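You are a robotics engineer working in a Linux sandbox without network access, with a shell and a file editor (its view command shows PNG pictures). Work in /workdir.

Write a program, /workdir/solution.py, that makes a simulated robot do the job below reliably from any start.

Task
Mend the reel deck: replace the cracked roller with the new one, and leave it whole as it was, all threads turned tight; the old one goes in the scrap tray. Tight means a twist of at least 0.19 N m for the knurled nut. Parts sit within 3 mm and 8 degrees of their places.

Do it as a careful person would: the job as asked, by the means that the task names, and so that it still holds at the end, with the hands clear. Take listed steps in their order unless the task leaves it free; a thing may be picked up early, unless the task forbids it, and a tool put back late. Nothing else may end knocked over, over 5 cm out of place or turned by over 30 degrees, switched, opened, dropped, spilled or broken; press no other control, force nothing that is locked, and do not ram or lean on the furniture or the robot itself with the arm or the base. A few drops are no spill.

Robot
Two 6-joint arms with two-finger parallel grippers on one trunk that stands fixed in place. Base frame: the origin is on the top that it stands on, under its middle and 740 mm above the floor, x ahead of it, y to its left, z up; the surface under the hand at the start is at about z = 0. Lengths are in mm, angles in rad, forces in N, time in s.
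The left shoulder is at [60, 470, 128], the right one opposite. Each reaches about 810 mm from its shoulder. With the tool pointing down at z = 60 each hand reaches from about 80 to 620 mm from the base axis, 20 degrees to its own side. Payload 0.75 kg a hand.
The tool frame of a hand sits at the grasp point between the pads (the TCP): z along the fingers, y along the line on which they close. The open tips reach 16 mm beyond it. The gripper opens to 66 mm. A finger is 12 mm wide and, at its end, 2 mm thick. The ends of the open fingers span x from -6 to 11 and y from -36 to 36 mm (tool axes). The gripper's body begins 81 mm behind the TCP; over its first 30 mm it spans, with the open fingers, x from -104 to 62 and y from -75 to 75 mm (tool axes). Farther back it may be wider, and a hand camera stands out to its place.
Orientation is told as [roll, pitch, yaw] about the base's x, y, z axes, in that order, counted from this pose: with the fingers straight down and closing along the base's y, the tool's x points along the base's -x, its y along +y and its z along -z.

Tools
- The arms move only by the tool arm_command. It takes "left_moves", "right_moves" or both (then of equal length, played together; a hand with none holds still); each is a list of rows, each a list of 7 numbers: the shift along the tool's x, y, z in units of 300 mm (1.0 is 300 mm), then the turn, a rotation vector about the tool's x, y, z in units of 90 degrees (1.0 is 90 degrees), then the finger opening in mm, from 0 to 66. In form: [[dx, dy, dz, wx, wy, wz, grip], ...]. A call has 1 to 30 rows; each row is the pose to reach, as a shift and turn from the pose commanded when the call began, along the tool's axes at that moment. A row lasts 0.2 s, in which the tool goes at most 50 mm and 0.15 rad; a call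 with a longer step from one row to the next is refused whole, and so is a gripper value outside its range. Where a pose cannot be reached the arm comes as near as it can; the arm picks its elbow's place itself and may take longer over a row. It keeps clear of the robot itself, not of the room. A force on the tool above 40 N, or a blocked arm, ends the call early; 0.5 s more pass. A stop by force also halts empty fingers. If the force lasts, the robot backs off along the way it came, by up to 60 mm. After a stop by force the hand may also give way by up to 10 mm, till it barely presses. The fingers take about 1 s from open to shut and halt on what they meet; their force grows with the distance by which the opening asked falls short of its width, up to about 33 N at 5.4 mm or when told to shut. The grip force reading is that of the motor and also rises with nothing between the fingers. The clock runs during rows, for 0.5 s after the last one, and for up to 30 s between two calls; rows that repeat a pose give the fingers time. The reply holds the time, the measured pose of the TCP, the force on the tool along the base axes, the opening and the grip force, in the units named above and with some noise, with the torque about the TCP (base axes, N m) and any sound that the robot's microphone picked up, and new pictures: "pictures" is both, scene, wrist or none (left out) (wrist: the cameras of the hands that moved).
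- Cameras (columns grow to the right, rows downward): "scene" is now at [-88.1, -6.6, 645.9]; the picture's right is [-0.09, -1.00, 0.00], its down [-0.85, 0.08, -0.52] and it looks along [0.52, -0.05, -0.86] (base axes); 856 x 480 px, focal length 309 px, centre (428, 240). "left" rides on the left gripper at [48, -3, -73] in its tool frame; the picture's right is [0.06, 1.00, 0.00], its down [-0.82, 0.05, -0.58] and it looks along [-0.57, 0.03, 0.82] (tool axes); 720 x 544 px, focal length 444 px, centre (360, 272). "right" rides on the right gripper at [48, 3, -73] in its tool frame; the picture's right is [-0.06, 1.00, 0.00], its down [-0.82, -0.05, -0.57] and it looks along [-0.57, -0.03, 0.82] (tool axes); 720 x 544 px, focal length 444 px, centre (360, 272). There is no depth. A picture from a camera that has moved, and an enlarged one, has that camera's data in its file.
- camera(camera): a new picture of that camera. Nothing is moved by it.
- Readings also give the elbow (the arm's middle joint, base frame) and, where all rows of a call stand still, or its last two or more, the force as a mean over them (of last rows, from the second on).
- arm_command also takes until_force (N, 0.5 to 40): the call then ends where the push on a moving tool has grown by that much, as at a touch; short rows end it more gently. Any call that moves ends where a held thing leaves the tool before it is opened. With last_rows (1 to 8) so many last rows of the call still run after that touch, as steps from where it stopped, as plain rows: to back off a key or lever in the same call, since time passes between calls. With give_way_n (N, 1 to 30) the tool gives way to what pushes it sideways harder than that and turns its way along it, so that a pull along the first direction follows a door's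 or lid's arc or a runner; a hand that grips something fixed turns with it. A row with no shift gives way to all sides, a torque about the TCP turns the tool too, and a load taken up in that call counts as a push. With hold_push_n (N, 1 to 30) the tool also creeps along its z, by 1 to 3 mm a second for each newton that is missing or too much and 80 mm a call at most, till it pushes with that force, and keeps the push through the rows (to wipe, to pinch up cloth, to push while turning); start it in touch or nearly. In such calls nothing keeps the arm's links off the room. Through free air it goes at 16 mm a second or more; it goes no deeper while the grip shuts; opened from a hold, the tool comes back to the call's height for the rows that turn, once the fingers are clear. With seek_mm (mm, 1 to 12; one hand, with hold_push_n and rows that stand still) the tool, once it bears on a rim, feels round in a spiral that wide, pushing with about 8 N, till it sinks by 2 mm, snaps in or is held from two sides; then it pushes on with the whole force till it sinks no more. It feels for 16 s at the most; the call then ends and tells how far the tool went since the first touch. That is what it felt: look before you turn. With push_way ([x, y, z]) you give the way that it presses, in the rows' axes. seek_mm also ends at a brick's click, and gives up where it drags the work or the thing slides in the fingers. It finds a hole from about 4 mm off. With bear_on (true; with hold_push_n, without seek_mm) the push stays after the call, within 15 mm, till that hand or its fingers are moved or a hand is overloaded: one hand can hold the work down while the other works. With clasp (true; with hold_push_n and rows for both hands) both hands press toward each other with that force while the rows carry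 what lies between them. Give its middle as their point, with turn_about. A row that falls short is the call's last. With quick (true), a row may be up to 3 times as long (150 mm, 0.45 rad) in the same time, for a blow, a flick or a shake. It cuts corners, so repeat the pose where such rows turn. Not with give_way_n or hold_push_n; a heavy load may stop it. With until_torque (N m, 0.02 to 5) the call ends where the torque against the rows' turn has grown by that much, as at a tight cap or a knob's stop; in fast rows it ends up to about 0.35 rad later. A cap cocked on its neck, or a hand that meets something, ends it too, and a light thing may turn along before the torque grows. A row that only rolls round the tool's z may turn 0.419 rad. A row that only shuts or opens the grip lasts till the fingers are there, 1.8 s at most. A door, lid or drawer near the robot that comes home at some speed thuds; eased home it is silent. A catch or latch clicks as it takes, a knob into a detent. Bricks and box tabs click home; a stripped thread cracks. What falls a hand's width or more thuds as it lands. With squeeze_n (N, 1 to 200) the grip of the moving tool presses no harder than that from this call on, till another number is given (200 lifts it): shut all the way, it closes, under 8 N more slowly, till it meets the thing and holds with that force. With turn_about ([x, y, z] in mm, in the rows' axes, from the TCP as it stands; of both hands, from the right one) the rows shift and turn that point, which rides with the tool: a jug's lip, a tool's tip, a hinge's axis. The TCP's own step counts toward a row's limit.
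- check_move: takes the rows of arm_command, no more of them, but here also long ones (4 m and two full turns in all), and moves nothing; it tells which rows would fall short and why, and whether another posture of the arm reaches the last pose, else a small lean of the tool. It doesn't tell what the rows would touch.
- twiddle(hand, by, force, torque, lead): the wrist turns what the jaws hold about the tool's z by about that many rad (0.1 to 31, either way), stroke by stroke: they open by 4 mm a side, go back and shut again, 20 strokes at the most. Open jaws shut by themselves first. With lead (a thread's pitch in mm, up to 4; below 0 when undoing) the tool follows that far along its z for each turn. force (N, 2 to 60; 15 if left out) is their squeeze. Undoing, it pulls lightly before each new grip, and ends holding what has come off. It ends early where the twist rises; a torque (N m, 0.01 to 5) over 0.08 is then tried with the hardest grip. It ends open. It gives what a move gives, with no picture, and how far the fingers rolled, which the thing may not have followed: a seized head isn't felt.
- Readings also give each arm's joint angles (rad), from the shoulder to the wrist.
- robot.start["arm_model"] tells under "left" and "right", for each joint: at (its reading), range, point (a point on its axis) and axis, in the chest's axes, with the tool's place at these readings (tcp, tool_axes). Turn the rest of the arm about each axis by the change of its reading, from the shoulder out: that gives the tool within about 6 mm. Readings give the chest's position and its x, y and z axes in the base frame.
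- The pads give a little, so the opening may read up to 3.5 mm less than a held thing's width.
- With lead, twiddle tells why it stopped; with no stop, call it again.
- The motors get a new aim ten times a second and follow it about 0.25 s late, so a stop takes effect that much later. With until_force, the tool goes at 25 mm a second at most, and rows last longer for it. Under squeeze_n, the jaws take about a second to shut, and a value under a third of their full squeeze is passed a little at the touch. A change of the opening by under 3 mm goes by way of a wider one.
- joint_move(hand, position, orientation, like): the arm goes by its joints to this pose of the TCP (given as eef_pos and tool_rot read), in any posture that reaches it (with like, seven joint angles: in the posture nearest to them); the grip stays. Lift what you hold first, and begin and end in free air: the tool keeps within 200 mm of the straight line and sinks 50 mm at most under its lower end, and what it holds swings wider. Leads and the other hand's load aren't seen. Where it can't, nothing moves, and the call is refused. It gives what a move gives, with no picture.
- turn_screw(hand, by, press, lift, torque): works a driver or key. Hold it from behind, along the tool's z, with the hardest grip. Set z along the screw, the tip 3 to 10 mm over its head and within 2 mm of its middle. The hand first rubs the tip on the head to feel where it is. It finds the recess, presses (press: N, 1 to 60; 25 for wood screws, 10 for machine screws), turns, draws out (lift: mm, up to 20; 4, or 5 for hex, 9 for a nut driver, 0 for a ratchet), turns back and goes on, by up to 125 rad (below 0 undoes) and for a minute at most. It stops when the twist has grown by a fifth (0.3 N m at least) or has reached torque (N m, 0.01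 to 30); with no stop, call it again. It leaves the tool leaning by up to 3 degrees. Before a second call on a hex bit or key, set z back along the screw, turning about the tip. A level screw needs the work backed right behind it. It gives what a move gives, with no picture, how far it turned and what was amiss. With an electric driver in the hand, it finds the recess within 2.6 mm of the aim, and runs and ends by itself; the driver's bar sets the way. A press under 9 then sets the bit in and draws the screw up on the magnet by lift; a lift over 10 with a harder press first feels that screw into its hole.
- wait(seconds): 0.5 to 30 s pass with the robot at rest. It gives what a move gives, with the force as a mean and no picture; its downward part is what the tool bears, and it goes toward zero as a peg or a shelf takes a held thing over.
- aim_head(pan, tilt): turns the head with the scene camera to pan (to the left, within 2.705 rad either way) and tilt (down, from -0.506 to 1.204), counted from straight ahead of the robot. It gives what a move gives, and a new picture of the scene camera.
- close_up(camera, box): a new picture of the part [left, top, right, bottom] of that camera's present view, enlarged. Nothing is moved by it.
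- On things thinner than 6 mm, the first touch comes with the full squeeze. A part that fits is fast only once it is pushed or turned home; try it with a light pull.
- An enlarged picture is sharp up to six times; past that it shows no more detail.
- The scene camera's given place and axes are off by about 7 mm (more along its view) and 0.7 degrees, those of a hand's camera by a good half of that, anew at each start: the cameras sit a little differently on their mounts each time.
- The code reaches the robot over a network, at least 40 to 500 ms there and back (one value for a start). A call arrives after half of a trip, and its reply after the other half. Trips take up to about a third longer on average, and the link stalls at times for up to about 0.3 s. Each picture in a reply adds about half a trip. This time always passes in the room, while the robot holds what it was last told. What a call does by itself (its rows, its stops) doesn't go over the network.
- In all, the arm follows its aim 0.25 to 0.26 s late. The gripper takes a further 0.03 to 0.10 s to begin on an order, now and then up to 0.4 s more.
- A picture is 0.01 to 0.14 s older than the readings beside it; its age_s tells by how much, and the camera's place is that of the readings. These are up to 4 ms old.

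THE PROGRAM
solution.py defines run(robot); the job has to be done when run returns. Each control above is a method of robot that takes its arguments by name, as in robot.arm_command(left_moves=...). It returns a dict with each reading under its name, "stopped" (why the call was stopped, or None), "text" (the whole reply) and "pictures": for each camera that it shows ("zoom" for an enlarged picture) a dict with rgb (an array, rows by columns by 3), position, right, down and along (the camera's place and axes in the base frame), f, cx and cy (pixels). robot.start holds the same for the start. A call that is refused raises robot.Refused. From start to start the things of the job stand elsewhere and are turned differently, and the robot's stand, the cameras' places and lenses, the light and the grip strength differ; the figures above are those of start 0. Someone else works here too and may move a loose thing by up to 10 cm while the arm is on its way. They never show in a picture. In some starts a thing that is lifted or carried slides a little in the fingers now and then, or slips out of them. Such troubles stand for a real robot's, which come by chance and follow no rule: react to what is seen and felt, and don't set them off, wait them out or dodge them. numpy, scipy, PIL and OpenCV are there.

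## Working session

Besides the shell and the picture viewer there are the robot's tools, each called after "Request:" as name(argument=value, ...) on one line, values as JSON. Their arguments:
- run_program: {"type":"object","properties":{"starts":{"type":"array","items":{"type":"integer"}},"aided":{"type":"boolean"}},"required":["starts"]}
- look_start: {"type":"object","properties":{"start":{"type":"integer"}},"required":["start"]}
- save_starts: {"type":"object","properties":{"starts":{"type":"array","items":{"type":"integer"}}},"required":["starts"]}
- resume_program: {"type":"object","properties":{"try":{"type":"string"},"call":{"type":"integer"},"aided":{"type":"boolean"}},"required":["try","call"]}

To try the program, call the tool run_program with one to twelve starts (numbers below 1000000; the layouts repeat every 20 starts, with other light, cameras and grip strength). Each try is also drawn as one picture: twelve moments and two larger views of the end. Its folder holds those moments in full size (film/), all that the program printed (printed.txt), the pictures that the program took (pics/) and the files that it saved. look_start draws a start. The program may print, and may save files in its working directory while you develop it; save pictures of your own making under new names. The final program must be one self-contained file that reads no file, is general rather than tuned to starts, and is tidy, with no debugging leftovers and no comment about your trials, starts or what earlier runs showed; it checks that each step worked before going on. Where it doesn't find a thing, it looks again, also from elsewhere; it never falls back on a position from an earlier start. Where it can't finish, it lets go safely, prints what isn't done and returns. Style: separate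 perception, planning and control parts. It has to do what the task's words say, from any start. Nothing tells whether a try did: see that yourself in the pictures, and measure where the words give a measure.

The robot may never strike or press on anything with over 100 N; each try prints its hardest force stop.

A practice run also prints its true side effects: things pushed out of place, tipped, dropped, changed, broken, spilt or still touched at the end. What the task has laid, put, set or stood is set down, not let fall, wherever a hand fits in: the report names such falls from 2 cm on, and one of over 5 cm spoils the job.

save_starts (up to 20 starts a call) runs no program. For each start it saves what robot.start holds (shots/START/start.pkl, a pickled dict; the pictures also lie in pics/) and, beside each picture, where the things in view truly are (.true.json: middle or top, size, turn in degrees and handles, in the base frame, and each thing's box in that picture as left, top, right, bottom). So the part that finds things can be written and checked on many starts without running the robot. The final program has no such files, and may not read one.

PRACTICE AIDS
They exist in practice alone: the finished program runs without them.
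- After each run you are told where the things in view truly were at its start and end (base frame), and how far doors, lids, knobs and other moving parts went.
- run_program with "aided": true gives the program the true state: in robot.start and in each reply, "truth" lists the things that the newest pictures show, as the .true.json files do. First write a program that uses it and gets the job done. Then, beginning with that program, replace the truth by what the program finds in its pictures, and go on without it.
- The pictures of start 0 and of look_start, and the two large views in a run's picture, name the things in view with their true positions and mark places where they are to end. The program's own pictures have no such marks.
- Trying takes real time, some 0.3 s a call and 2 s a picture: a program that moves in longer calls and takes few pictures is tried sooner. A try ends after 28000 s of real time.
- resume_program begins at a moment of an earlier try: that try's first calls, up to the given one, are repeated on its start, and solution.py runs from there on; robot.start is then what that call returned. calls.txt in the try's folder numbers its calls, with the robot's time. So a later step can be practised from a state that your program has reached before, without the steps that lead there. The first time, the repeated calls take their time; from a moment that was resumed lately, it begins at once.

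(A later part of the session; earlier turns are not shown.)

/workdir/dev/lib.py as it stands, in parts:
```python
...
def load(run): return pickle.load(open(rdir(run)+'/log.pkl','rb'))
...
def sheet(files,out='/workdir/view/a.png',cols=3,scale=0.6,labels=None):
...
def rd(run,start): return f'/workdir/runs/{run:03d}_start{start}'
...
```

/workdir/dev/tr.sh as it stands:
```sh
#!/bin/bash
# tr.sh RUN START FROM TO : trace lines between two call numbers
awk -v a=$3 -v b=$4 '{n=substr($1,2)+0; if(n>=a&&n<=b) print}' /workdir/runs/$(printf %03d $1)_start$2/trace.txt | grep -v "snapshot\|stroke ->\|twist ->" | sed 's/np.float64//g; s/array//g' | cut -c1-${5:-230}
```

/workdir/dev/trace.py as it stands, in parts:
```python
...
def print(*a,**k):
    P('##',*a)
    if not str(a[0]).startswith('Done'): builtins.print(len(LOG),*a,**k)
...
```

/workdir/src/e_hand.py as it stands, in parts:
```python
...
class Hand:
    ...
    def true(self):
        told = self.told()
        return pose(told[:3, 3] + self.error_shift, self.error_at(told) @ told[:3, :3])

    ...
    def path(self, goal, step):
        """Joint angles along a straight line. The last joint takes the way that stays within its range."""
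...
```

Request:
run_program(starts=[20,21,22,23,24,25,26,27,28,29,30,31], aided=true)

```text
start 20: the program ran to its end; ended at 1135 s after 608 calls; force stops 0; side effects: none; picture: runs/018_start20/film.png
truly, at the start (base frame, mm): new roller middle [395.0, -323.0, 20.0], turned -61.0 degrees; head cover middle [328.0, -30.0, 94.0], turned -90.0 degrees; knurled nut middle [328.0, 45.0, 104.0], turned -90.0 degrees; knurled nut middle [328.0, -105.0, 104.0], turned -90.0 degrees; scrap tray inside top [321.0, 264.0, 4.0], turned -70.0 degrees; portable reel deck middle [370.0, -30.0, 52.0], turned -90.0 degrees; scrap tray middle [321.0, 264.0, 15.0], turned -70.0 degrees; spares board middle [370.0, -383.0, 6.0], turned -96.0 degrees; reel deck leaflet middle [655.0, -11.0, 133.0], turned -91.0 degrees
truly, at the end (base frame, mm): new roller middle [359.0, -183.0, 9.0], turned -56.0 degrees; head cover middle [136.0, -97.0, 14.0], turned -90.0 degrees; knurled nut middle [377.0, 38.0, 74.0], turned -20.0 degrees; knurled nut middle [378.0, -98.0, 74.0], turned -93.0 degrees; cracked roller middle [325.0, 269.0, 13.0], turned -57.0 degrees; scrap tray inside top [322.0, 263.0, 4.0], turned -70.0 degrees; spares board middle [370.0, -383.0, 6.0], turned -96.0 degrees; scrap tray middle [322.0, 263.0, 15.0], turned -70.0 degrees; film viewer plug middle [197.0, -685.0, 215.0], turned 90.0 degrees; portable reel deck middle [370.0, -30.0, 52.0], turned -90.0 degrees; film viewer cord middle [214.0, -752.0, 134.0]
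295 INJECT new roller [  -9. -152.   96.]
297 the new roller slipped out of the fingers; trying again
359 neither hand can get at the new roller; trying again
421 neither hand can get at the new roller; trying again
433 neither hand can get at the new roller; trying again
495 neither hand can get at the new roller; trying again
524 neither hand can get at the new roller; trying again
580 neither hand can get at the new roller; trying again
608 Stopped: neither hand can get at the new roller. Not done: fit the new roller, fit the cover, fit and tighten the right nut, fit and tighten the left nut, bring the hands clear.

start 21: the program ran to its end; ended at 661 s after 389 calls; force stops 7, the hardest at 52 N; side effects: none; picture: runs/018_start21/film.png
truly, at the start (base frame, mm): new roller middle [362.0, -173.0, 20.0], turned -120.0 degrees; head cover middle [328.0, 20.0, 94.0], turned -90.0 degrees; knurled nut middle [328.0, 95.0, 104.0], turned -90.0 degrees; knurled nut middle [328.0, -55.0, 104.0], turned -90.0 degrees; scrap tray inside top [405.0, 362.0, 4.0], turned -100.0 degrees; portable reel deck middle [370.0, 20.0, 52.0], turned -90.0 degrees; scrap tray middle [405.0, 362.0, 15.0], turned -100.0 degrees; spares board middle [359.0, -292.0, 6.0], turned -82.0 degrees; reel deck leaflet middle [645.0, 98.0, 133.0], turned -88.0 degrees
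truly, at the end (base frame, mm): new roller middle [285.0, -348.0, 20.0], turned -115.0 degrees; head cover middle [147.0, 150.0, 14.0], turned -87.0 degrees; knurled nut middle [378.0, 88.0, 74.0], turned 159.0 degrees; knurled nut middle [378.0, -48.0, 74.0], turned 85.0 degrees; cracked roller middle [412.0, 363.0, 13.0], turned -77.0 degrees; scrap tray inside top [405.0, 362.0, 4.0], turned -100.0 degrees; spares board middle [359.0, -292.0, 6.0], turned -82.0 degrees; scrap tray middle [405.0, 362.0, 15.0], turned -100.0 degrees; film viewer plug middle [197.0, -635.0, 215.0], turned 90.0 degrees; film viewer cord middle [214.0, -702.0, 134.0]; portable reel deck middle [370.0, 20.0, 52.0], turned -90.0 degrees; film viewer take-up reel middle [312.0, -729.0, 260.0], turned to 0.0 degrees (shut 0.0, open 360.0)
truly, parts that move: film viewer take-up reel turns from 0 (shut) to 360 (open) degrees: 0 at the start, 0 to 0 on the way, 0 at the end
266 the new roller is not where it was seen; trying again
293 INJECT new roller [  16. -164.   98.]
295 the new roller slipped out of the fingers; trying again
333 the right hand met something on its way; trying again
339 the right hand met something on its way; trying again
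345 the right hand met something on its way; trying again
362 the right hand met something on its way; trying again
371 the right hand met something on its way; trying again
389 Stopped: the right hand met something on its way. Not done: fit the new roller, fit the cover, fit and tighten the right nut, fit and tighten the left nut, bring the hands clear.

start 22: the program ran to its end; ended at 1328 s after 737 calls; force stops 0; side effects: none; picture: runs/018_start22/film.png
truly, at the start (base frame, mm): new roller middle [327.0, -354.0, 20.0], turned 65.0 degrees; head cover middle [328.0, -30.0, 94.0], turned -90.0 degrees; knurled nut middle [328.0, 45.0, 104.0], turned -90.0 degrees; knurled nut middle [328.0, -105.0, 104.0], turned -90.0 degrees; scrap tray inside top [461.0, 312.0, 4.0], turned -80.0 degrees; portable reel deck middle [370.0, -30.0, 52.0], turned -90.0 degrees; spares board middle [360.0, -335.0, 6.0], turned -95.0 degrees; scrap tray middle [461.0, 312.0, 15.0], turned -80.0 degrees; reel deck leaflet middle [677.0, -19.0, 133.0], turned -88.0 degrees
truly, at the end (base frame, mm): head cover middle [329.0, -30.0, 93.0], turned -90.0 degrees; knurled nut middle [328.0, 45.0, 104.0], turned 82.0 degrees; knurled nut middle [328.0, -105.0, 104.0], turned 98.0 degrees; cracked roller middle [470.0, 318.0, 13.0], turned -68.0 degrees; scrap tray inside top [461.0, 312.0, 4.0], turned -80.0 degrees; spares board middle [360.0, -335.0, 6.0], turned -95.0 degrees; scrap tray middle [461.0, 312.0, 15.0], turned -80.0 degrees; portable reel deck middle [370.0, -30.0, 52.0], turned -90.0 degrees
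311 INJECT new roller [ -40. -310.   76.]
313 the new roller slipped out of the fingers; trying again
377 INJECT cover [-214.  -74.   75.]
379 the cover slipped out of the fingers; trying again

start 23: the program ran to its end; ended at 484 s after 282 calls; force stops 0; side effects: none; picture: runs/018_start23/film.png
truly, at the start (base frame, mm): new roller middle [231.0, -276.0, 20.0], turned -26.0 degrees; head cover middle [328.0, 20.0, 94.0], turned -90.0 degrees; knurled nut middle [328.0, 95.0, 104.0], turned -90.0 degrees; knurled nut middle [328.0, -55.0, 104.0], turned -90.0 degrees; scrap tray inside top [437.0, 302.0, 4.0], turned -76.0 degrees; portable reel deck middle [370.0, 20.0, 52.0], turned -90.0 degrees; spares board middle [328.0, -284.0, 6.0], turned -86.0 degrees; scrap tray middle [437.0, 302.0, 15.0], turned -76.0 degrees; reel deck leaflet middle [662.0, -12.0, 133.0], turned -95.0 degrees
truly, at the end (base frame, mm): new roller middle [231.0, -276.0, 20.0], turned -26.0 degrees; head cover middle [223.0, 88.0, 14.0], turned -91.0 degrees; knurled nut middle [378.0, 88.0, 74.0], turned -30.0 degrees; knurled nut middle [379.0, -49.0, 74.0], turned 91.0 degrees; cracked roller middle [328.0, -5.0, 75.0], turned -90.0 degrees; scrap tray inside top [437.0, 302.0, 4.0], turned -76.0 degrees; spares board middle [328.0, -284.0, 6.0], turned -86.0 degrees; scrap tray middle [437.0, 302.0, 15.0], turned -76.0 degrees; film viewer cord middle [214.0, -702.0, 134.0]; portable reel deck middle [370.0, 20.0, 52.0], turned -90.0 degrees
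224 INJECT cover [-149.   66.  122.]
226 the cover slipped out of the fingers; trying again
235 neither hand can get at the cover; trying again
243 neither hand can get at the cover; trying again
250 neither hand can get at the cover; trying again
257 neither hand can get at the cover; trying again
264 neither hand can get at the cover; trying again
271 neither hand can get at the cover; trying again
282 Stopped: neither hand can get at the cover. Not done: take off the cover, stand the nuts up, put the cracked roller in the scrap tray, fit the new roller, fit the cover, fit and tighten the right nut, fit and tighten the left nut, bring the hands clear.

start 24: the program ran to its end; ended at 1457 s after 833 calls; force stops 0; side effects: none; picture: runs/018_start24/film.png
truly, at the start (base frame, mm): new roller middle [381.0, -307.0, 20.0], turned -8.0 degrees; head cover middle [328.0, 20.0, 94.0], turned -90.0 degrees; knurled nut middle [328.0, 95.0, 104.0], turned -90.0 degrees; knurled nut middle [328.0, -55.0, 104.0], turned -90.0 degrees; scrap tray inside top [326.0, 343.0, 4.0], turned -120.0 degrees; portable reel deck middle [370.0, 20.0, 52.0], turned -90.0 degrees; scrap tray middle [326.0, 343.0, 15.0], turned -120.0 degrees; spares board middle [376.0, -325.0, 6.0], turned -90.0 degrees; reel deck leaflet middle [656.0, -53.0, 133.0], turned -88.0 degrees
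truly, at the end (base frame, mm): new roller middle [381.0, -307.0, 20.0], turned -8.0 degrees; head cover middle [138.0, 141.0, 14.0], turned -91.0 degrees; knurled nut middle [376.0, 88.0, 74.0], turned -28.0 degrees; knurled nut middle [377.0, -48.0, 74.0], turned 91.0 degrees; cracked roller middle [328.0, 95.0, 97.0], turned -89.0 degrees; scrap tray inside top [326.0, 343.0, 4.0], turned -120.0 degrees; scrap tray middle [326.0, 343.0, 15.0], turned -120.0 degrees; spares board middle [376.0, -325.0, 6.0], turned -90.0 degrees; film viewer cord middle [214.0, -702.0, 134.0]; portable reel deck middle [370.0, 20.0, 52.0], turned -90.0 degrees
230 INJECT cracked roller [-41.  72. 141.]
232 the cracked roller slipped out of the fingers; trying again
285 neither hand can get at the cracked roller; trying again
372 the cracked roller was not found; trying again
456 the cracked roller was not found; trying again
552 the cracked roller was not found; trying again
650 the cracked roller was not found; trying again
752 the cracked roller was not found; trying again
833 Stopped: the cracked roller was not found. Not done: put the cracked roller in the scrap tray, fit the new roller, fit the cover, fit and tighten the right nut, fit and tighten the left nut, bring the hands clear.

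start 25: the program ran to its end; ended at 535 s after 318 calls; force stops 0; side effects: none; picture: runs/018_start25/film.png
truly, at the start (base frame, mm): new roller middle [227.0, -334.0, 20.0], turned -54.0 degrees; head cover middle [278.0, 20.0, 94.0], turned -90.0 degrees; knurled nut middle [278.0, 95.0, 104.0], turned -90.0 degrees; knurled nut middle [278.0, -55.0, 104.0], turned -90.0 degrees; scrap tray inside top [349.0, 305.0, 4.0], turned -85.0 degrees; portable reel deck middle [320.0, 20.0, 52.0], turned -90.0 degrees; reel deck leaflet middle [600.0, 144.0, 133.0], turned -86.0 degrees; spares board middle [296.0, -310.0, 6.0], turned -95.0 degrees; scrap tray middle [349.0, 305.0, 15.0], turned -85.0 degrees
truly, at the end (base frame, mm): new roller middle [227.0, -334.0, 20.0], turned -54.0 degrees; head cover middle [61.0, 124.0, 14.0], turned -94.0 degrees; knurled nut middle [328.0, 87.0, 74.0], turned 152.0 degrees; knurled nut middle [327.0, -49.0, 74.0], turned 87.0 degrees; cracked roller middle [278.0, -5.0, 75.0], turned -90.0 degrees; scrap tray inside top [349.0, 305.0, 4.0], turned -85.0 degrees; spares board middle [296.0, -310.0, 6.0], turned -95.0 degrees; scrap tray middle [349.0, 305.0, 15.0], turned -85.0 degrees; film viewer plug middle [147.0, -635.0, 215.0], turned 90.0 degrees; film viewer take-up reel middle [262.0, -729.0, 260.0], turned to 0.0 degrees (shut 0.0, open 360.0); film viewer cord middle [164.0, -702.0, 134.0]; portable reel deck middle [320.0, 20.0, 52.0], turned -90.0 degrees; reel deck leaflet middle [600.0, 144.0, 133.0], turned -86.0 degrees
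truly, parts that move: film viewer take-up reel turns from 0 (shut) to 360 (open) degrees: 0 at the start, 0 to 0 on the way, 0 at the end
201 INJECT cover [-105.   43.  134.]
203 the cover slipped out of the fingers; trying again
229 neither hand can get at the cover; trying again
247 the cover was not found; trying again
263 the cover was not found; trying again
277 the cover was not found; trying again
291 the cover was not found; trying again
304 the cover was not found; trying again
318 Stopped: the cover was not found. Not done: take off the cover, stand the nuts up, put the cracked roller in the scrap tray, fit the new roller, fit the cover, fit and tighten the right nut, fit and tighten the left nut, bring the hands clear.

start 26: the program ran to its end; ended at 997 s after 635 calls; force stops 0; side effects: none; picture: runs/018_start26/film.png
truly, at the start (base frame, mm): new roller middle [214.0, -251.0, 20.0], turned -140.0 degrees; head cover middle [278.0, 20.0, 94.0], turned -90.0 degrees; knurled nut middle [278.0, 95.0, 104.0], turned -90.0 degrees; knurled nut middle [278.0, -55.0, 104.0], turned -90.0 degrees; scrap tray inside top [415.0, 337.0, 4.0], turned -84.0 degrees; portable reel deck middle [320.0, 20.0, 52.0], turned -90.0 degrees; spares board middle [316.0, -291.0, 6.0], turned -86.0 degrees; scrap tray middle [415.0, 337.0, 15.0], turned -84.0 degrees; reel deck leaflet middle [595.0, -11.0, 133.0], turned -89.0 degrees
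truly, at the end (base frame, mm): head cover middle [278.0, 20.0, 93.0], turned -90.0 degrees; knurled nut middle [278.0, 95.0, 104.0], turned -85.0 degrees; knurled nut middle [278.0, -55.0, 104.0], turned 41.0 degrees; cracked roller middle [419.0, 337.0, 13.0], turned -78.0 degrees; scrap tray inside top [415.0, 333.0, 4.0], turned -84.0 degrees; spares board middle [316.0, -291.0, 6.0], turned -86.0 degrees; scrap tray middle [415.0, 333.0, 15.0], turned -84.0 degrees; portable reel deck middle [320.0, 20.0, 52.0], turned -90.0 degrees; film viewer cord middle [164.0, -702.0, 134.0]
248 INJECT new roller [-49. -48. 139.]
250 the new roller slipped out of the fingers; trying again

start 27: the program ran to its end; ended at 975 s after 711 calls; force stops 0; side effects: none; picture: runs/018_start27/film.png
truly, at the start (base frame, mm): new roller middle [282.0, -271.0, 20.0], turned 141.0 degrees; head cover middle [328.0, -30.0, 94.0], turned -90.0 degrees; knurled nut middle [328.0, 45.0, 104.0], turned -90.0 degrees; knurled nut middle [328.0, -105.0, 104.0], turned -90.0 degrees; scrap tray inside top [332.0, 245.0, 4.0], turned -76.0 degrees; scrap tray middle [332.0, 245.0, 15.0], turned -76.0 degrees; portable reel deck middle [370.0, -30.0, 52.0], turned -90.0 degrees; spares board middle [369.0, -362.0, 6.0], turned -87.0 degrees; reel deck leaflet middle [672.0, 60.0, 133.0], turned -93.0 degrees
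truly, at the end (base frame, mm): head cover middle [328.0, -30.0, 93.0], turned -90.0 degrees; knurled nut middle [328.0, 45.0, 104.0], turned 98.0 degrees; knurled nut middle [328.0, -105.0, 104.0], turned 62.0 degrees; cracked roller middle [335.0, 251.0, 13.0], turned -58.0 degrees; scrap tray inside top [332.0, 244.0, 4.0], turned -76.0 degrees; spares board middle [369.0, -362.0, 6.0], turned -87.0 degrees; scrap tray middle [332.0, 244.0, 15.0], turned -76.0 degrees; film viewer plug middle [197.0, -685.0, 215.0], turned 90.0 degrees; portable reel deck middle [370.0, -30.0, 52.0], turned -90.0 degrees; film viewer cord middle [214.0, -752.0, 134.0]
313 INJECT new roller [ -65. -117.   95.]

start 28: the program ran to its end; ended at 1147 s after 669 calls; force stops 0; side effects: none; picture: runs/018_start28/film.png
truly, at the start (base frame, mm): new roller middle [297.0, -315.0, 20.0], turned -28.0 degrees; head cover middle [278.0, -80.0, 94.0], turned -90.0 degrees; knurled nut middle [278.0, -5.0, 104.0], turned -90.0 degrees; knurled nut middle [278.0, -155.0, 104.0], turned -90.0 degrees; scrap tray inside top [359.0, 234.0, 4.0], turned -95.0 degrees; portable reel deck middle [320.0, -80.0, 52.0], turned -90.0 degrees; spares board middle [296.0, -394.0, 6.0], turned -97.0 degrees; scrap tray middle [359.0, 234.0, 15.0], turned -95.0 degrees; reel deck leaflet middle [620.0, -66.0, 133.0], turned -85.0 degrees; patch lead middle [550.0, 708.0, 3.0]; return box leaflet middle [369.0, 850.0, 133.0], turned -90.0 degrees; patch lead middle [655.0, 707.0, 3.0]; red tape gun middle [109.0, 724.0, 29.0], turned 10.0 degrees
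truly, at the end (base frame, mm): head cover middle [278.0, -79.0, 93.0], turned -90.0 degrees; knurled nut middle [278.0, -5.0, 104.0], turned -141.0 degrees; knurled nut middle [278.0, -155.0, 104.0], turned -80.0 degrees; cracked roller middle [357.0, 238.0, 13.0], turned -159.0 degrees; scrap tray inside top [359.0, 233.0, 4.0], turned -95.0 degrees; spares board middle [296.0, -394.0, 6.0], turned -97.0 degrees; scrap tray middle [359.0, 233.0, 15.0], turned -95.0 degrees; portable reel deck middle [320.0, -80.0, 52.0], turned -90.0 degrees
270 INJECT new roller [ -28. -177.   75.]
272 the new roller slipped out of the fingers; trying again

start 29: the program ran to its end; ended at 994 s after 663 calls; force stops 0; side effects: none; picture: runs/018_start29/film.png
truly, at the start (base frame, mm): new roller middle [336.0, -370.0, 20.0], turned 135.0 degrees; head cover middle [328.0, -30.0, 94.0], turned -90.0 degrees; knurled nut middle [328.0, 45.0, 104.0], turned -90.0 degrees; knurled nut middle [328.0, -105.0, 104.0], turned -90.0 degrees; scrap tray inside top [357.0, 312.0, 4.0], turned -58.0 degrees; portable reel deck middle [370.0, -30.0, 52.0], turned -90.0 degrees; spares board middle [340.0, -363.0, 6.0], turned -78.0 degrees; reel deck leaflet middle [619.0, 92.0, 133.0], turned -87.0 degrees; scrap tray middle [357.0, 312.0, 15.0], turned -58.0 degrees
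truly, at the end (base frame, mm): head cover middle [328.0, -30.0, 93.0], turned -90.0 degrees; knurled nut middle [328.0, 45.0, 104.0], turned 94.0 degrees; knurled nut middle [328.0, -105.0, 104.0], turned 97.0 degrees; cracked roller middle [364.0, 317.0, 13.0], turned 102.0 degrees; scrap tray inside top [359.0, 311.0, 4.0], turned -58.0 degrees; spares board middle [340.0, -363.0, 6.0], turned -78.0 degrees; scrap tray middle [359.0, 311.0, 15.0], turned -58.0 degrees; film viewer plug middle [197.0, -685.0, 215.0], turned 90.0 degrees; portable reel deck middle [370.0, -30.0, 52.0], turned -90.0 degrees; film viewer cord middle [214.0, -752.0, 134.0]; film viewer take-up reel middle [312.0, -779.0, 260.0], turned to 0.0 degrees (shut 0.0, open 360.0)
truly, parts that move: film viewer take-up reel turns from 0 (shut) to 360 (open) degrees: 0 at the start, 0 to 0 on the way, 0 at the end
246 the cracked roller is not where it was seen; trying again
308 INJECT new roller [ -36. -269.   80.]
310 the new roller slipped out of the fingers; trying again

start 30: the program ran to its end; ended at 977 s after 681 calls; force stops 1, the hardest at 42 N; side effects: none; picture: runs/018_start30/film.png
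truly, at the start (base frame, mm): new roller middle [277.0, -259.0, 20.0], turned 142.0 degrees; head cover middle [278.0, 20.0, 94.0], turned -90.0 degrees; knurled nut middle [278.0, 95.0, 104.0], turned -90.0 degrees; knurled nut middle [278.0, -55.0, 104.0], turned -90.0 degrees; scrap tray inside top [428.0, 337.0, 4.0], turned -97.0 degrees; portable reel deck middle [320.0, 20.0, 52.0], turned -90.0 degrees; spares board middle [330.0, -288.0, 6.0], turned -91.0 degrees; scrap tray middle [428.0, 337.0, 15.0], turned -97.0 degrees; reel deck leaflet middle [609.0, -5.0, 133.0], turned -87.0 degrees
truly, at the end (base frame, mm): head cover middle [278.0, 20.0, 93.0], turned -90.0 degrees; knurled nut middle [278.0, 95.0, 104.0], turned -109.0 degrees; knurled nut middle [278.0, -55.0, 104.0], turned 95.0 degrees; cracked roller middle [432.0, 344.0, 13.0], turned -81.0 degrees; scrap tray inside top [428.0, 337.0, 4.0], turned -97.0 degrees; spares board middle [330.0, -288.0, 6.0], turned -91.0 degrees; scrap tray middle [428.0, 337.0, 15.0], turned -97.0 degrees; film viewer cord middle [164.0, -702.0, 134.0]; portable reel deck middle [320.0, 20.0, 52.0], turned -90.0 degrees
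214 INJECT cover [-183.   88.   76.]
216 the cover slipped out of the fingers; trying again
299 INJECT new roller [ -42. -127.  108.]
301 the new roller slipped out of the fingers; trying again
316 the right hand met something on its way; trying again

start 31: the program ran to its end; ended at 646 s after 414 calls; force stops 0; side effects: none; picture: runs/018_start31/film.png
truly, at the start (base frame, mm): new roller middle [330.0, -298.0, 20.0], turned -54.0 degrees; head cover middle [278.0, -80.0, 94.0], turned -90.0 degrees; knurled nut middle [278.0, -5.0, 104.0], turned -90.0 degrees; knurled nut middle [278.0, -155.0, 104.0], turned -90.0 degrees; scrap tray inside top [321.0, 226.0, 4.0], turned -91.0 degrees; portable reel deck middle [320.0, -80.0, 52.0], turned -90.0 degrees; scrap tray middle [321.0, 226.0, 15.0], turned -91.0 degrees; spares board middle [305.0, -389.0, 6.0], turned -90.0 degrees; reel deck leaflet middle [611.0, -84.0, 133.0], turned -92.0 degrees
truly, at the end (base frame, mm): head cover middle [278.0, -79.0, 94.0], turned -90.0 degrees; knurled nut middle [328.0, -12.0, 74.0], turned -23.0 degrees; knurled nut middle [329.0, -163.0, 75.0], turned 4.0 degrees; cracked roller middle [322.0, 227.0, 13.0], turned -108.0 degrees; scrap tray inside top [321.0, 226.0, 4.0], turned -91.0 degrees; spares board middle [305.0, -389.0, 6.0], turned -90.0 degrees; scrap tray middle [321.0, 226.0, 15.0], turned -91.0 degrees; portable reel deck middle [320.0, -80.0, 52.0], turned -90.0 degrees; film viewer plug middle [147.0, -735.0, 215.0], turned 90.0 degrees; reel deck leaflet middle [611.0, -84.0, 133.0], turned -92.0 degrees
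212 INJECT cracked roller [-147.   69.   78.]
214 the cracked roller slipped out of the fingers; trying again
354 the right nut slipped out of the fingers; trying again
364 neither hand can get at the right nut; trying again
372 neither hand can get at the right nut; trying again
380 neither hand can get at the right nut; trying again
388 neither hand can get at the right nut; trying again
396 neither hand can get at the right nut; trying again
404 neither hand can get at the right nut; trying again
414 Stopped: neither hand can get at the right nut. Not done: fit and tighten the right nut, fit and tighten the left nut, bring the hands clear.
```

```bash
cd /workdir; f(){ dev/tr.sh 18 $1 $2 $3 235 | grep -v "carry\|take \|let_go\|stops so far" | sed 's/ *look / look /; s/ *sight ->/ sight/; s/yaw [-0-9.]* tilt/tilt/' | cut -c1-210; }; echo == 21; f 21 293 346; echo == 25; f 25 201 248; echo == 31; f 31 345 365; echo == 30; f 30 299 330; echo == 29; f 29 238 247; echo == 24; f 24 230 290 | tail -8
```

```text
== 21
[293 t463]  ## INJECT new roller [ 16. -164. 98.]
[295 t466] ## the new roller slipped out of the fingers; trying again
[297 t470]  search new roller
[305 t474]   candidates -> [([ 377., -149., 5.]), ([413., -64., 63.]), ([416., 76., 63.]), ([330., 49., 63.]), ([442., 5., 63.])]
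[308 t484] look pic60 tcp [ 17.72 -155.44 81.46] Fz 5.1
[308 t484] sight True 27/104 75/90 new roller at [ 10.81 -136.85 15.97] tilt 90.5 | T [382.0, -128.0, 15.0] err [-0.1 2.2 0.9] tilt 90
[308 t484]  pick right new roller
[311 t488] look pic61 tcp [ 11.55 -146.29 83.56] Fz -3.0
[311 t488] sight True 78/90 78/90 new roller at [ 10.57 -137.58 15.15] tilt 90.4 | T [382.0, -128.0, 15.0] err [-0.4 1.5 0.1] tilt 90
[316 t501] look pic62 tcp [ 13.06 -172.98 49.96] Fz 3.8
[316 t501] sight True 79/90 new roller at [ 0.71 -125.82 16.15] tilt 93.2 | T [382.0, -128.0, 15.0] err [-9.9 13.3 0.7] tilt 90
[318 t503] look pic63 tcp [ 6.3 -164.93 49.26] Fz 2.6
[318 t503] sight True 76/90 new roller at [ 1.29 -125.38 16.59] tilt 93.6 | T [382.0, -128.0, 15.0] err [-9.3 13.8 1. ] tilt 90
[322 t508]   pull -> True Fz -8.3
[324 t511] look pic64 tcp [ 5.42 -142.94 61.66] Fz -9.0 held 63/65 [ 7.8 0.81 16.14] [-47.4 -0.3] w28.7 new roller at [ 3.78 -126.87 53.84] tilt 94.2 | T [383.0, -127.0, 52.0] err [-7.9 11.3 1.2] tilt 90
[324 t511]  put_aside right new roller
[325 t511]   set_down new roller [ 132. -120. 0.] yaw 0.58
[329 t523] look pic66 tcp [-234.85 -134.22 32.06] Fz 4.3 held 63/66 [ 6.91 -0.58 18.03] [-47.6 0.3] w28.7 new roller at [-225.27 -128.67 16.24] tilt 0.7 | T [124.0, -121.0, 11.0] err [20.7 12.4 14.2] tilt 175
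[333 t529]    >> arm_command stopped in row 2 (right hand): the force on the tool passed its limit at 45 N (the readings are from after the stop); the commanded pose is now the measured one
[333 t529] ## the right hand met something on its way; trying again
[335 t534]  put_aside right new roller
[336 t534]   set_down new roller [ 124. -108. 0.] yaw 0.78
[338 t538] look pic68 tcp [-243.83 -124.69 31.56] Fz 22.9 held 64/67 [ 6.35 -0.38 19.01] [-47.6 0.1] w28.8 new roller at [-235.1 -116.16 15.66] tilt 0.6 | T [114.0, -113.0, 10.0] err [21. 16.8 14.7] tilt 174
[339 t540]    >> arm_command stopped in row 2 (right hand): the force on the tool passed its limit at 48 N (the readings are from after the stop); the commanded pose is now the measured one
[339 t540] ## the right hand met something on its way; trying again
[341 t545]  put_aside right new roller
[342 t545]   set_down new roller [116. -96. 0.] yaw 0.78
[344 t550] look pic70 tcp [-252.71 -114.36 31.26] Fz 18.5 held 69/69 [ 6.39 -0.24 18.98] [-47.6 0.2] w28.8 new roller at [-243.91 -105.76 15.46] tilt 0.3 | T [106.0, -102.0, 10.0] err [20.1 16.2 14.5] tilt 175
[345 t551]    >> arm_command stopped in row 2 (right hand): the force on the tool passed its limit at 46 N (the readings are from after the stop); the commanded pose is now the measured one
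[345 t551] ## the right hand met something on its way; trying again
== 25
[201 t325]   ## INJECT cover [-105. 43. 134.]
[203 t328] ## the cover slipped out of the fingers; trying again
[205 t331]  search cover
[209 t336]   candidates -> [([ 57., 124., 5.])]
[213 t341]   candidates -> [([ 57., 124., 5.])]
[220 t353]   candidates -> [([ 57., 124., 5.])]
[223 t361]   candidates -> []
[226 t363]   candidates -> [([81., 82., 5.])]
[229 t372] look pic43 tcp [-237.54 63.13 91.9 ] Fz 5.6
[229 t372] sight True 1/83 (4.1s) 36/48 (8.8s) cover at [-260.62 54.94 -0.08] tilt 2.8 | T [61.0, 124.0, 14.0] err [ -2.3 -49. -0.6] tilt 0
[229 t372] ## neither hand can get at the cover; trying again
[230 t384]  search cover
[234 t392]   candidates -> [([ 57., 124., 5.])]
[238 t398]   candidates -> [([ 57., 124., 5.])]
[245 t410]   candidates -> [([ 57., 124., 5.])]
[247 t417] ## the cover was not found; trying again
[247 t417]  search cover
== 31
[347 t530] look pic82 tcp [ 8.65 -68.32 114.11] Fz 5.6 deck 69/86 d[-0.05 0.09 1.28] 0.57deg
[347 t530] sight True 76/86 right nut at [ 8.34 -68.75 62.65] tilt 1.1 | T [328.0, -148.0, 74.0] err [ 0.1 -0.8 0.2] tilt 0
[351 t535]   pull -> True Fz -6.3
[353 t538] look pic83 tcp [ 7.54 -68.93 125.72] Fz -8.6 deck 52/53 d[ 0.19 -0.22 0.01] 0.08deg held 59/60 [-0.45 -0.1 24.74] [-0.6 -0. ] w24.7 right nut at [ 8.56 -68.83 100.99] tilt 0.9 | T [328.0, -148.0, 112
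[353 t538] insert right right nut
[354 t540] ## the right nut slipped out of the fingers; trying again
[356 t543]  search right nut
[361 t547]   candidates -> [([ 328., -172., 63.]), ([ 305., -163., 93.])]
[364 t555] look pic87 tcp [ 8.81 -85.5 141.62] Fz 4.8 deck 92/102 d[-0.11 -0.06 -1.7 ] 0.67deg
[364 t555] sight True 24/86 72/107 (2.5s) right nut at [ 8.77 -71.72 73.37] tilt 89.4 | T [329.0, -163.0, 75.0] err [ 0.6 -0.2 -1.5] tilt 90
[364 t555] ## neither hand can get at the right nut; trying again
[365 t559]  search right nut
== 30
[299 t456]  ## INJECT new roller [ -42. -127. 108.]
[301 t458] ## the new roller slipped out of the fingers; trying again
[303 t462]  search new roller
[313 t466]   candidates -> [([ 324., -115., 5.]), ([ 287., -104., 63.]), ([ 553., -118., 5.]), ([414., 22., 63.]), ([301., 70., 63.]), ([387., 91., 63.]), ([389., -41., 63.])]
[316 t478]   >> arm_command stopped in row 2 (right hand): the force on the tool passed its limit at 42 N (the readings are from after the stop); the commanded pose is now the measured one
[316 t478] ## the right hand met something on its way; trying again
[318 t481]  search new roller
[327 t485]   candidates -> [([ 325., -116., 5.]), ([ 288., -105., 63.]), ([ 553., -118., 5.]), ([414., 22., 63.]), ([301., 70., 63.]), ([387., 91., 63.]), ([389., -41., 63.])]
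== 29
[239 t372] look pic41 tcp [-211.33 47.95 58.04] Fz -6.6
[239 t372] sight True 83/103 83/103 cracked roller at [-212.68 49.27 0.52] tilt 0.4 | T [156.0, 21.0, 9.0] err [ 1.3 -1.7 0.5] tilt 0
[242 t380]  pick left cracked roller
[246 t388] look pic42 tcp [-213.05 49.55 76.33] Fz 4.5
[246 t388] sight False 8/104 6/54 cracked roller at [-212.68 49.27 0.52] tilt 0.4 | T [213.0, -21.0, 9.0] err [-55.7 40.3 0.5] tilt 1
[246 t388] ## the cracked roller is not where it was seen; trying again
[247 t392] search cracked roller
== 24
[280 t457]  candidates -> [([262., 152., 63.]), ([269., 129., 5.]), ([422., 162., 5.])]
[283 t463] look pic54 tcp [-114.6 138.82 138.57] Fz 6.0
[283 t463] sight False 22/104 65/90 cracked roller at [-112.88 138.77 62.6 ] tilt 0.0 | T [329.0, 93.0, 107.0] err [-71.9 65.8 -35.4] tilt 17
[285 t467] look pic55 tcp [-105.23 115.67 81.69] Fz 0.5 deck 26/32 d[ 0.15 -0.14 -0.48] 0.32deg
[285 t467] sight True 22/104 76/90 cracked roller at [-96.32 138.36 35.97] tilt 84.3 | T [329.0, 93.0, 107.0] err [-55.3 56.4 -70.1] tilt 17
[285 t467] ## neither hand can get at the cracked roller; trying again
[286 t471] search cracked roller
[290 t475]  candidates -> [([364., 92., 63.])]
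```

```bash
cd /workdir && cat > dev/x7.py <<'E'
# x7.py RUN scale cols s:p ... plain pictures
exec(open('/workdir/dev/lib.py').read())
def pics(run,start):
    fs=sorted(glob.glob(rd(run,start)+'/pics/*.png'),key=lambda f:int(os.path.basename(f).split('_')[0]))
    return [None]+[f for f in fs if not os.path.basename(f).startswith('000_')]
ims=[]
for a in sys.argv[4:]:
    im=Image.open(pics(int(sys.argv[1]),int(a.split(':')[0]))[int(a.split(':')[1])]).convert('RGB'); im.thumbnail((720,544)); ims.append(np.array(im))
sheet(ims,cols=int(sys.argv[3]),scale=float(sys.argv[2]),labels=sys.argv[4:])
E
grep -h "sight ->" runs/018_start20/trace.txt | tail -1 | cut -c1-200; grep -h "look pic" runs/018_start20/trace.txt | tail -1 | cut -c1-40;  grep -h "look pic" runs/018_start23/trace.txt | tail -1 | cut -c1-40; python3 dev/x7.py 18 0.62 3 21:60 21:63 21:66 31:87 24:54 24:55 25:43 23:45 20:140
```

```text
[606 t1127]   sight -> True 93/103 93/103 new roller at [ -10.06 -152.65 -0.44] tilt 1.8 | T [359.0, -183.0, 9.0] err [ 0.9 0.1 -0.4] yaw -56.0 tilt 0
[606 t1127]    look pic188 tcp [ -27.74 
[279 t472]    look pic54 tcp [-150.33 65
```

View /workdir/view/a.png

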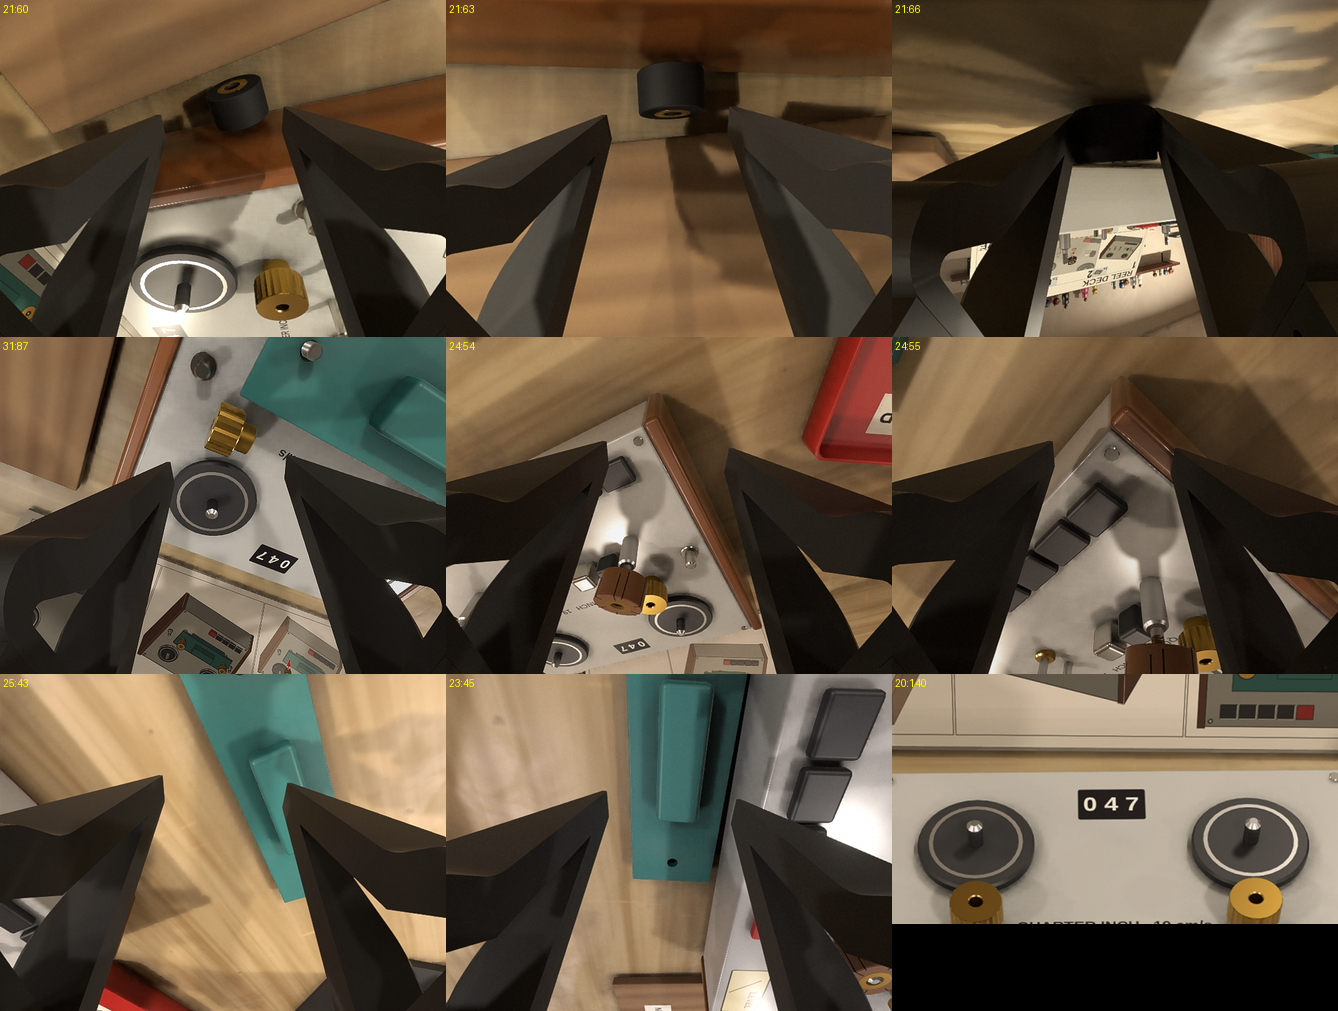

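```bash
cd /workdir && python3 dev/x3.py 18 && python3 - <<'E'
import pickle,numpy as np
R=pickle.load(open('/workdir/dev/x3.pkl','rb'))
for n in ('NUT','COVER','NEW_ROLLER','OLD_ROLLER'):
    G=[r for r in R if r[3]==n and r[5]<20]
    print(n,'true',len(G),'edge share',np.percentile([r[6]/max(r[7],1) for r in G],[0,1,5,50]).round(2),'colour',np.percentile([r[9] for r in G],[0,1,5,20,50]).round(2),'iou',np.percentile([r[10] for r in G],[0,1,5,20,50]).round(2),'ratio',np.percentile([r[10]/max(r[9],.01) for r in G],[0,1,5,20,50]).round(2))
    for r in sorted(G,key=lambda r:r[10])[:2]: print('   ',*r)
print('false with colour')
for r in R:
    if r[5]>=20 and (r[9]>0.45 or r[8]<9 and r[6]>40): print(*r)
E
python3 -c "
import json;j=json.load(open('/workdir/shots/0/pics/000_scene.true.json'));print([t for t in (j['things'] if isinstance(j,dict) else j) if t['name'] in('portable reel deck','scrap tray')])"
```

```text
NUT true 202 edge share [0.63 0.71 0.76 0.87] colour [0.59 0.62 0.67 0.77 0.82] iou [0.59 0.62 0.67 0.77 0.82] ratio [0.99 0.99 1.   1.   1.  ]
    18 29 12 NUT fit_resting 1.3 71 86 1 0.59 0.59 0.7
    18 25 12 NUT fit_resting 1.6 72 86 1 0.62 0.62 1.0
COVER true 68 edge share [0.76 0.77 0.8  0.9 ] colour [0.98 0.98 0.98 0.99 0.99] iou [0.98 0.98 0.98 0.99 0.99] ratio [0.99 0.99 1.   1.   1.  ]
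    18 22 35 COVER fit_anyhow 2.7 68 73 0 0.98 0.98 5.7
    18 23 36 COVER fit_anyhow 2.4 84 93 1 0.98 0.98 7.9
NEW_ROLLER true 52 edge share [0.81 0.81 0.82 0.91] colour [0.94 0.95 0.98 0.98 0.99] iou [0.8  0.83 0.87 0.94 0.97] ratio [0.8  0.83 0.87 0.95 0.99]
    18 21 63 NEW_ROLLER fit_resting 17.2 76 90 94 1.0 0.8 0.9
    18 21 60 NEW_ROLLER fit_anyhow 2.6 75 90 90 1.0 0.86 23.7
OLD_ROLLER true 57 edge share [0.69 0.7  0.74 0.83] colour [0.28 0.31 0.61 0.79 0.83] iou [0.28 0.31 0.61 0.78 0.83] ratio [0.97 0.98 0.99 0.99 1.  ]
    18 26 37 OLD_ROLLER fit_resting 0.6 80 103 0 0.28 0.28 0.3
    18 20 37 OLD_ROLLER fit_resting 1.2 86 103 1 0.33 0.33 0.4
false with colour
18 20 57 NEW_ROLLER fit_anyhow 207.5 13 66 81 0.69 0.66 6.5
18 20 63 NEW_ROLLER fit_anyhow 208.0 11 50 84 0.68 0.68 6.3
18 20 83 NEW_ROLLER fit_anyhow 208.1 22 66 92 0.65 0.61 12.4
18 20 89 NEW_ROLLER fit_anyhow 215.3 15 50 97 0.49 0.44 14.8
18 20 117 NEW_ROLLER fit_anyhow 206.8 19 90 99 0.71 0.7 14.2
18 20 123 NEW_ROLLER fit_anyhow 214.5 14 50 95 0.56 0.52 13.1
18 20 143 NEW_ROLLER fit_anyhow 209.1 16 62 77 0.7 0.69 4.8
18 20 156 NEW_ROLLER fit_anyhow 213.5 14 52 94 0.58 0.54 12.7
18 20 162 NEW_ROLLER fit_anyhow 207.1 19 90 81 0.71 0.7 6.2
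18 20 181 NEW_ROLLER fit_anyhow 208.4 23 90 101 0.7 0.69 13.3
18 24 40 OLD_ROLLER fit_anyhow 80.6 71 105 1 0.08 0.08 38.2
18 24 44 OLD_ROLLER fit_anyhow 81.0 68 105 1 0.19 0.19 38.0
18 24 48 OLD_ROLLER fit_anyhow 81.3 71 105 1 0.15 0.15 38.8
18 24 55 OLD_ROLLER fit_anyhow 105.5 76 90 84 0.83 0.74 39.2
18 24 58 OLD_ROLLER fit_anyhow 81.3 68 105 1 0.08 0.08 38.7
18 24 61 OLD_ROLLER fit_anyhow 81.2 75 105 1 0.07 0.07 38.4
18 24 64 OLD_ROLLER fit_anyhow 80.8 74 105 1 0.09 0.09 38.5
18 24 67 OLD_ROLLER fit_anyhow 24.4 18 45 84 0.84 0.57 33.1
18 24 72 OLD_ROLLER fit_anyhow 80.2 69 105 1 0.1 0.1 37.8
18 24 76 OLD_ROLLER fit_anyhow 81.1 72 105 1 0.03 0.03 38.8
18 24 80 OLD_ROLLER fit_anyhow 80.8 69 105 1 0.12 0.12 38.5
18 24 83 OLD_ROLLER fit_anyhow 28.2 34 90 88 0.78 0.72 30.0
18 24 88 OLD_ROLLER fit_anyhow 80.7 69 105 0 0.1 0.1 38.5
18 24 92 OLD_ROLLER fit_anyhow 81.2 71 105 1 0.08 0.08 38.6
18 24 96 OLD_ROLLER fit_anyhow 80.6 67 105 1 0.04 0.04 38.4
18 24 99 OLD_ROLLER fit_anyhow 40.4 34 90 95 0.73 0.65 16.7
18 24 104 OLD_ROLLER fit_anyhow 81.2 72 105 1 0.15 0.15 38.4
18 24 107 OLD_ROLLER fit_anyhow 80.7 67 105 0 0.04 0.04 38.7
18 24 110 OLD_ROLLER fit_anyhow 81.0 71 105 1 0.08 0.08 38.7
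18 24 113 OLD_ROLLER fit_anyhow 31.1 37 90 86 0.74 0.7 27.5
18 24 120 OLD_ROLLER fit_anyhow 80.1 70 105 1 0.09 0.09 37.4
18 24 124 OLD_ROLLER fit_anyhow 80.8 68 105 0 0.03 0.03 38.1
18 24 128 OLD_ROLLER fit_anyhow 80.9 69 105 1 0.1 0.1 38.6
18 24 131 OLD_ROLLER fit_anyhow 30.1 37 101 3 0.84 0.78 24.9
18 24 136 OLD_ROLLER fit_anyhow 80.9 72 105 1 0.03 0.03 38.8
18 24 140 OLD_ROLLER fit_anyhow 80.8 72 105 1 0.15 0.15 38.0
18 24 144 OLD_ROLLER fit_anyhow 80.5 72 105 1 0.03 0.03 38.5
18 24 147 OLD_ROLLER fit_anyhow 20.3 26 55 98 0.63 0.6 38.1
18 24 152 OLD_ROLLER fit_anyhow 80.2 72 105 1 0.08 0.08 37.7
18 24 156 OLD_ROLLER fit_anyhow 80.7 65 105 0 0.04 0.04 38.1
18 24 160 OLD_ROLLER fit_anyhow 80.3 72 105 1 0.08 0.08 38.2
18 24 163 OLD_ROLLER fit_anyhow 55.2 35 66 97 0.69 0.6 24.9
18 24 169 OLD_ROLLER fit_anyhow 80.2 70 105 1 0.07 0.07 37.7
18 24 174 OLD_ROLLER fit_anyhow 80.1 69 105 1 0.03 0.03 37.7
18 24 178 OLD_ROLLER fit_anyhow 81.1 70 105 1 0.11 0.11 38.7
18 24 181 OLD_ROLLER fit_anyhow 39.2 41 90 92 0.76 0.62 16.8
18 24 188 OLD_ROLLER fit_anyhow 80.5 71 105 0 0.07 0.07 37.9
18 24 192 OLD_ROLLER fit_anyhow 80.5 75 105 1 0.07 0.07 38.5
18 24 196 OLD_ROLLER fit_anyhow 80.3 68 105 1 0.03 0.03 38.2
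18 24 199 OLD_ROLLER fit_anyhow 59.1 50 90 81 0.68 0.62 15.1
18 25 43 COVER fit_anyhow 51.2 36 48 3 0.99 0.94 24.6
18 28 58 NEW_ROLLER fit_anyhow 228.6 20 90 96 0.6 0.58 14.1
18 28 64 NEW_ROLLER fit_anyhow 228.8 23 91 85 0.67 0.63 4.0
[{'name': 'portable reel deck', 'centre': [370.0, -30.0, 52.0], 'size': [270.0, 234.0, 104.0], 'yaw': -90.0, 'tilt': 0, 'foot_top_z': [0.0, 104.0], 'box': [366, 165, 488, 263]}, {'name': 'scrap tray', 'centre': [321.0, 264.0, 15.0], 'size': [170.0, 130.0, 30.0], 'yaw': -70.0, 'tilt': 0, 'foot_top_z': [0.0, 30.0], 'box': [261, 208, 346, 279]}]
```

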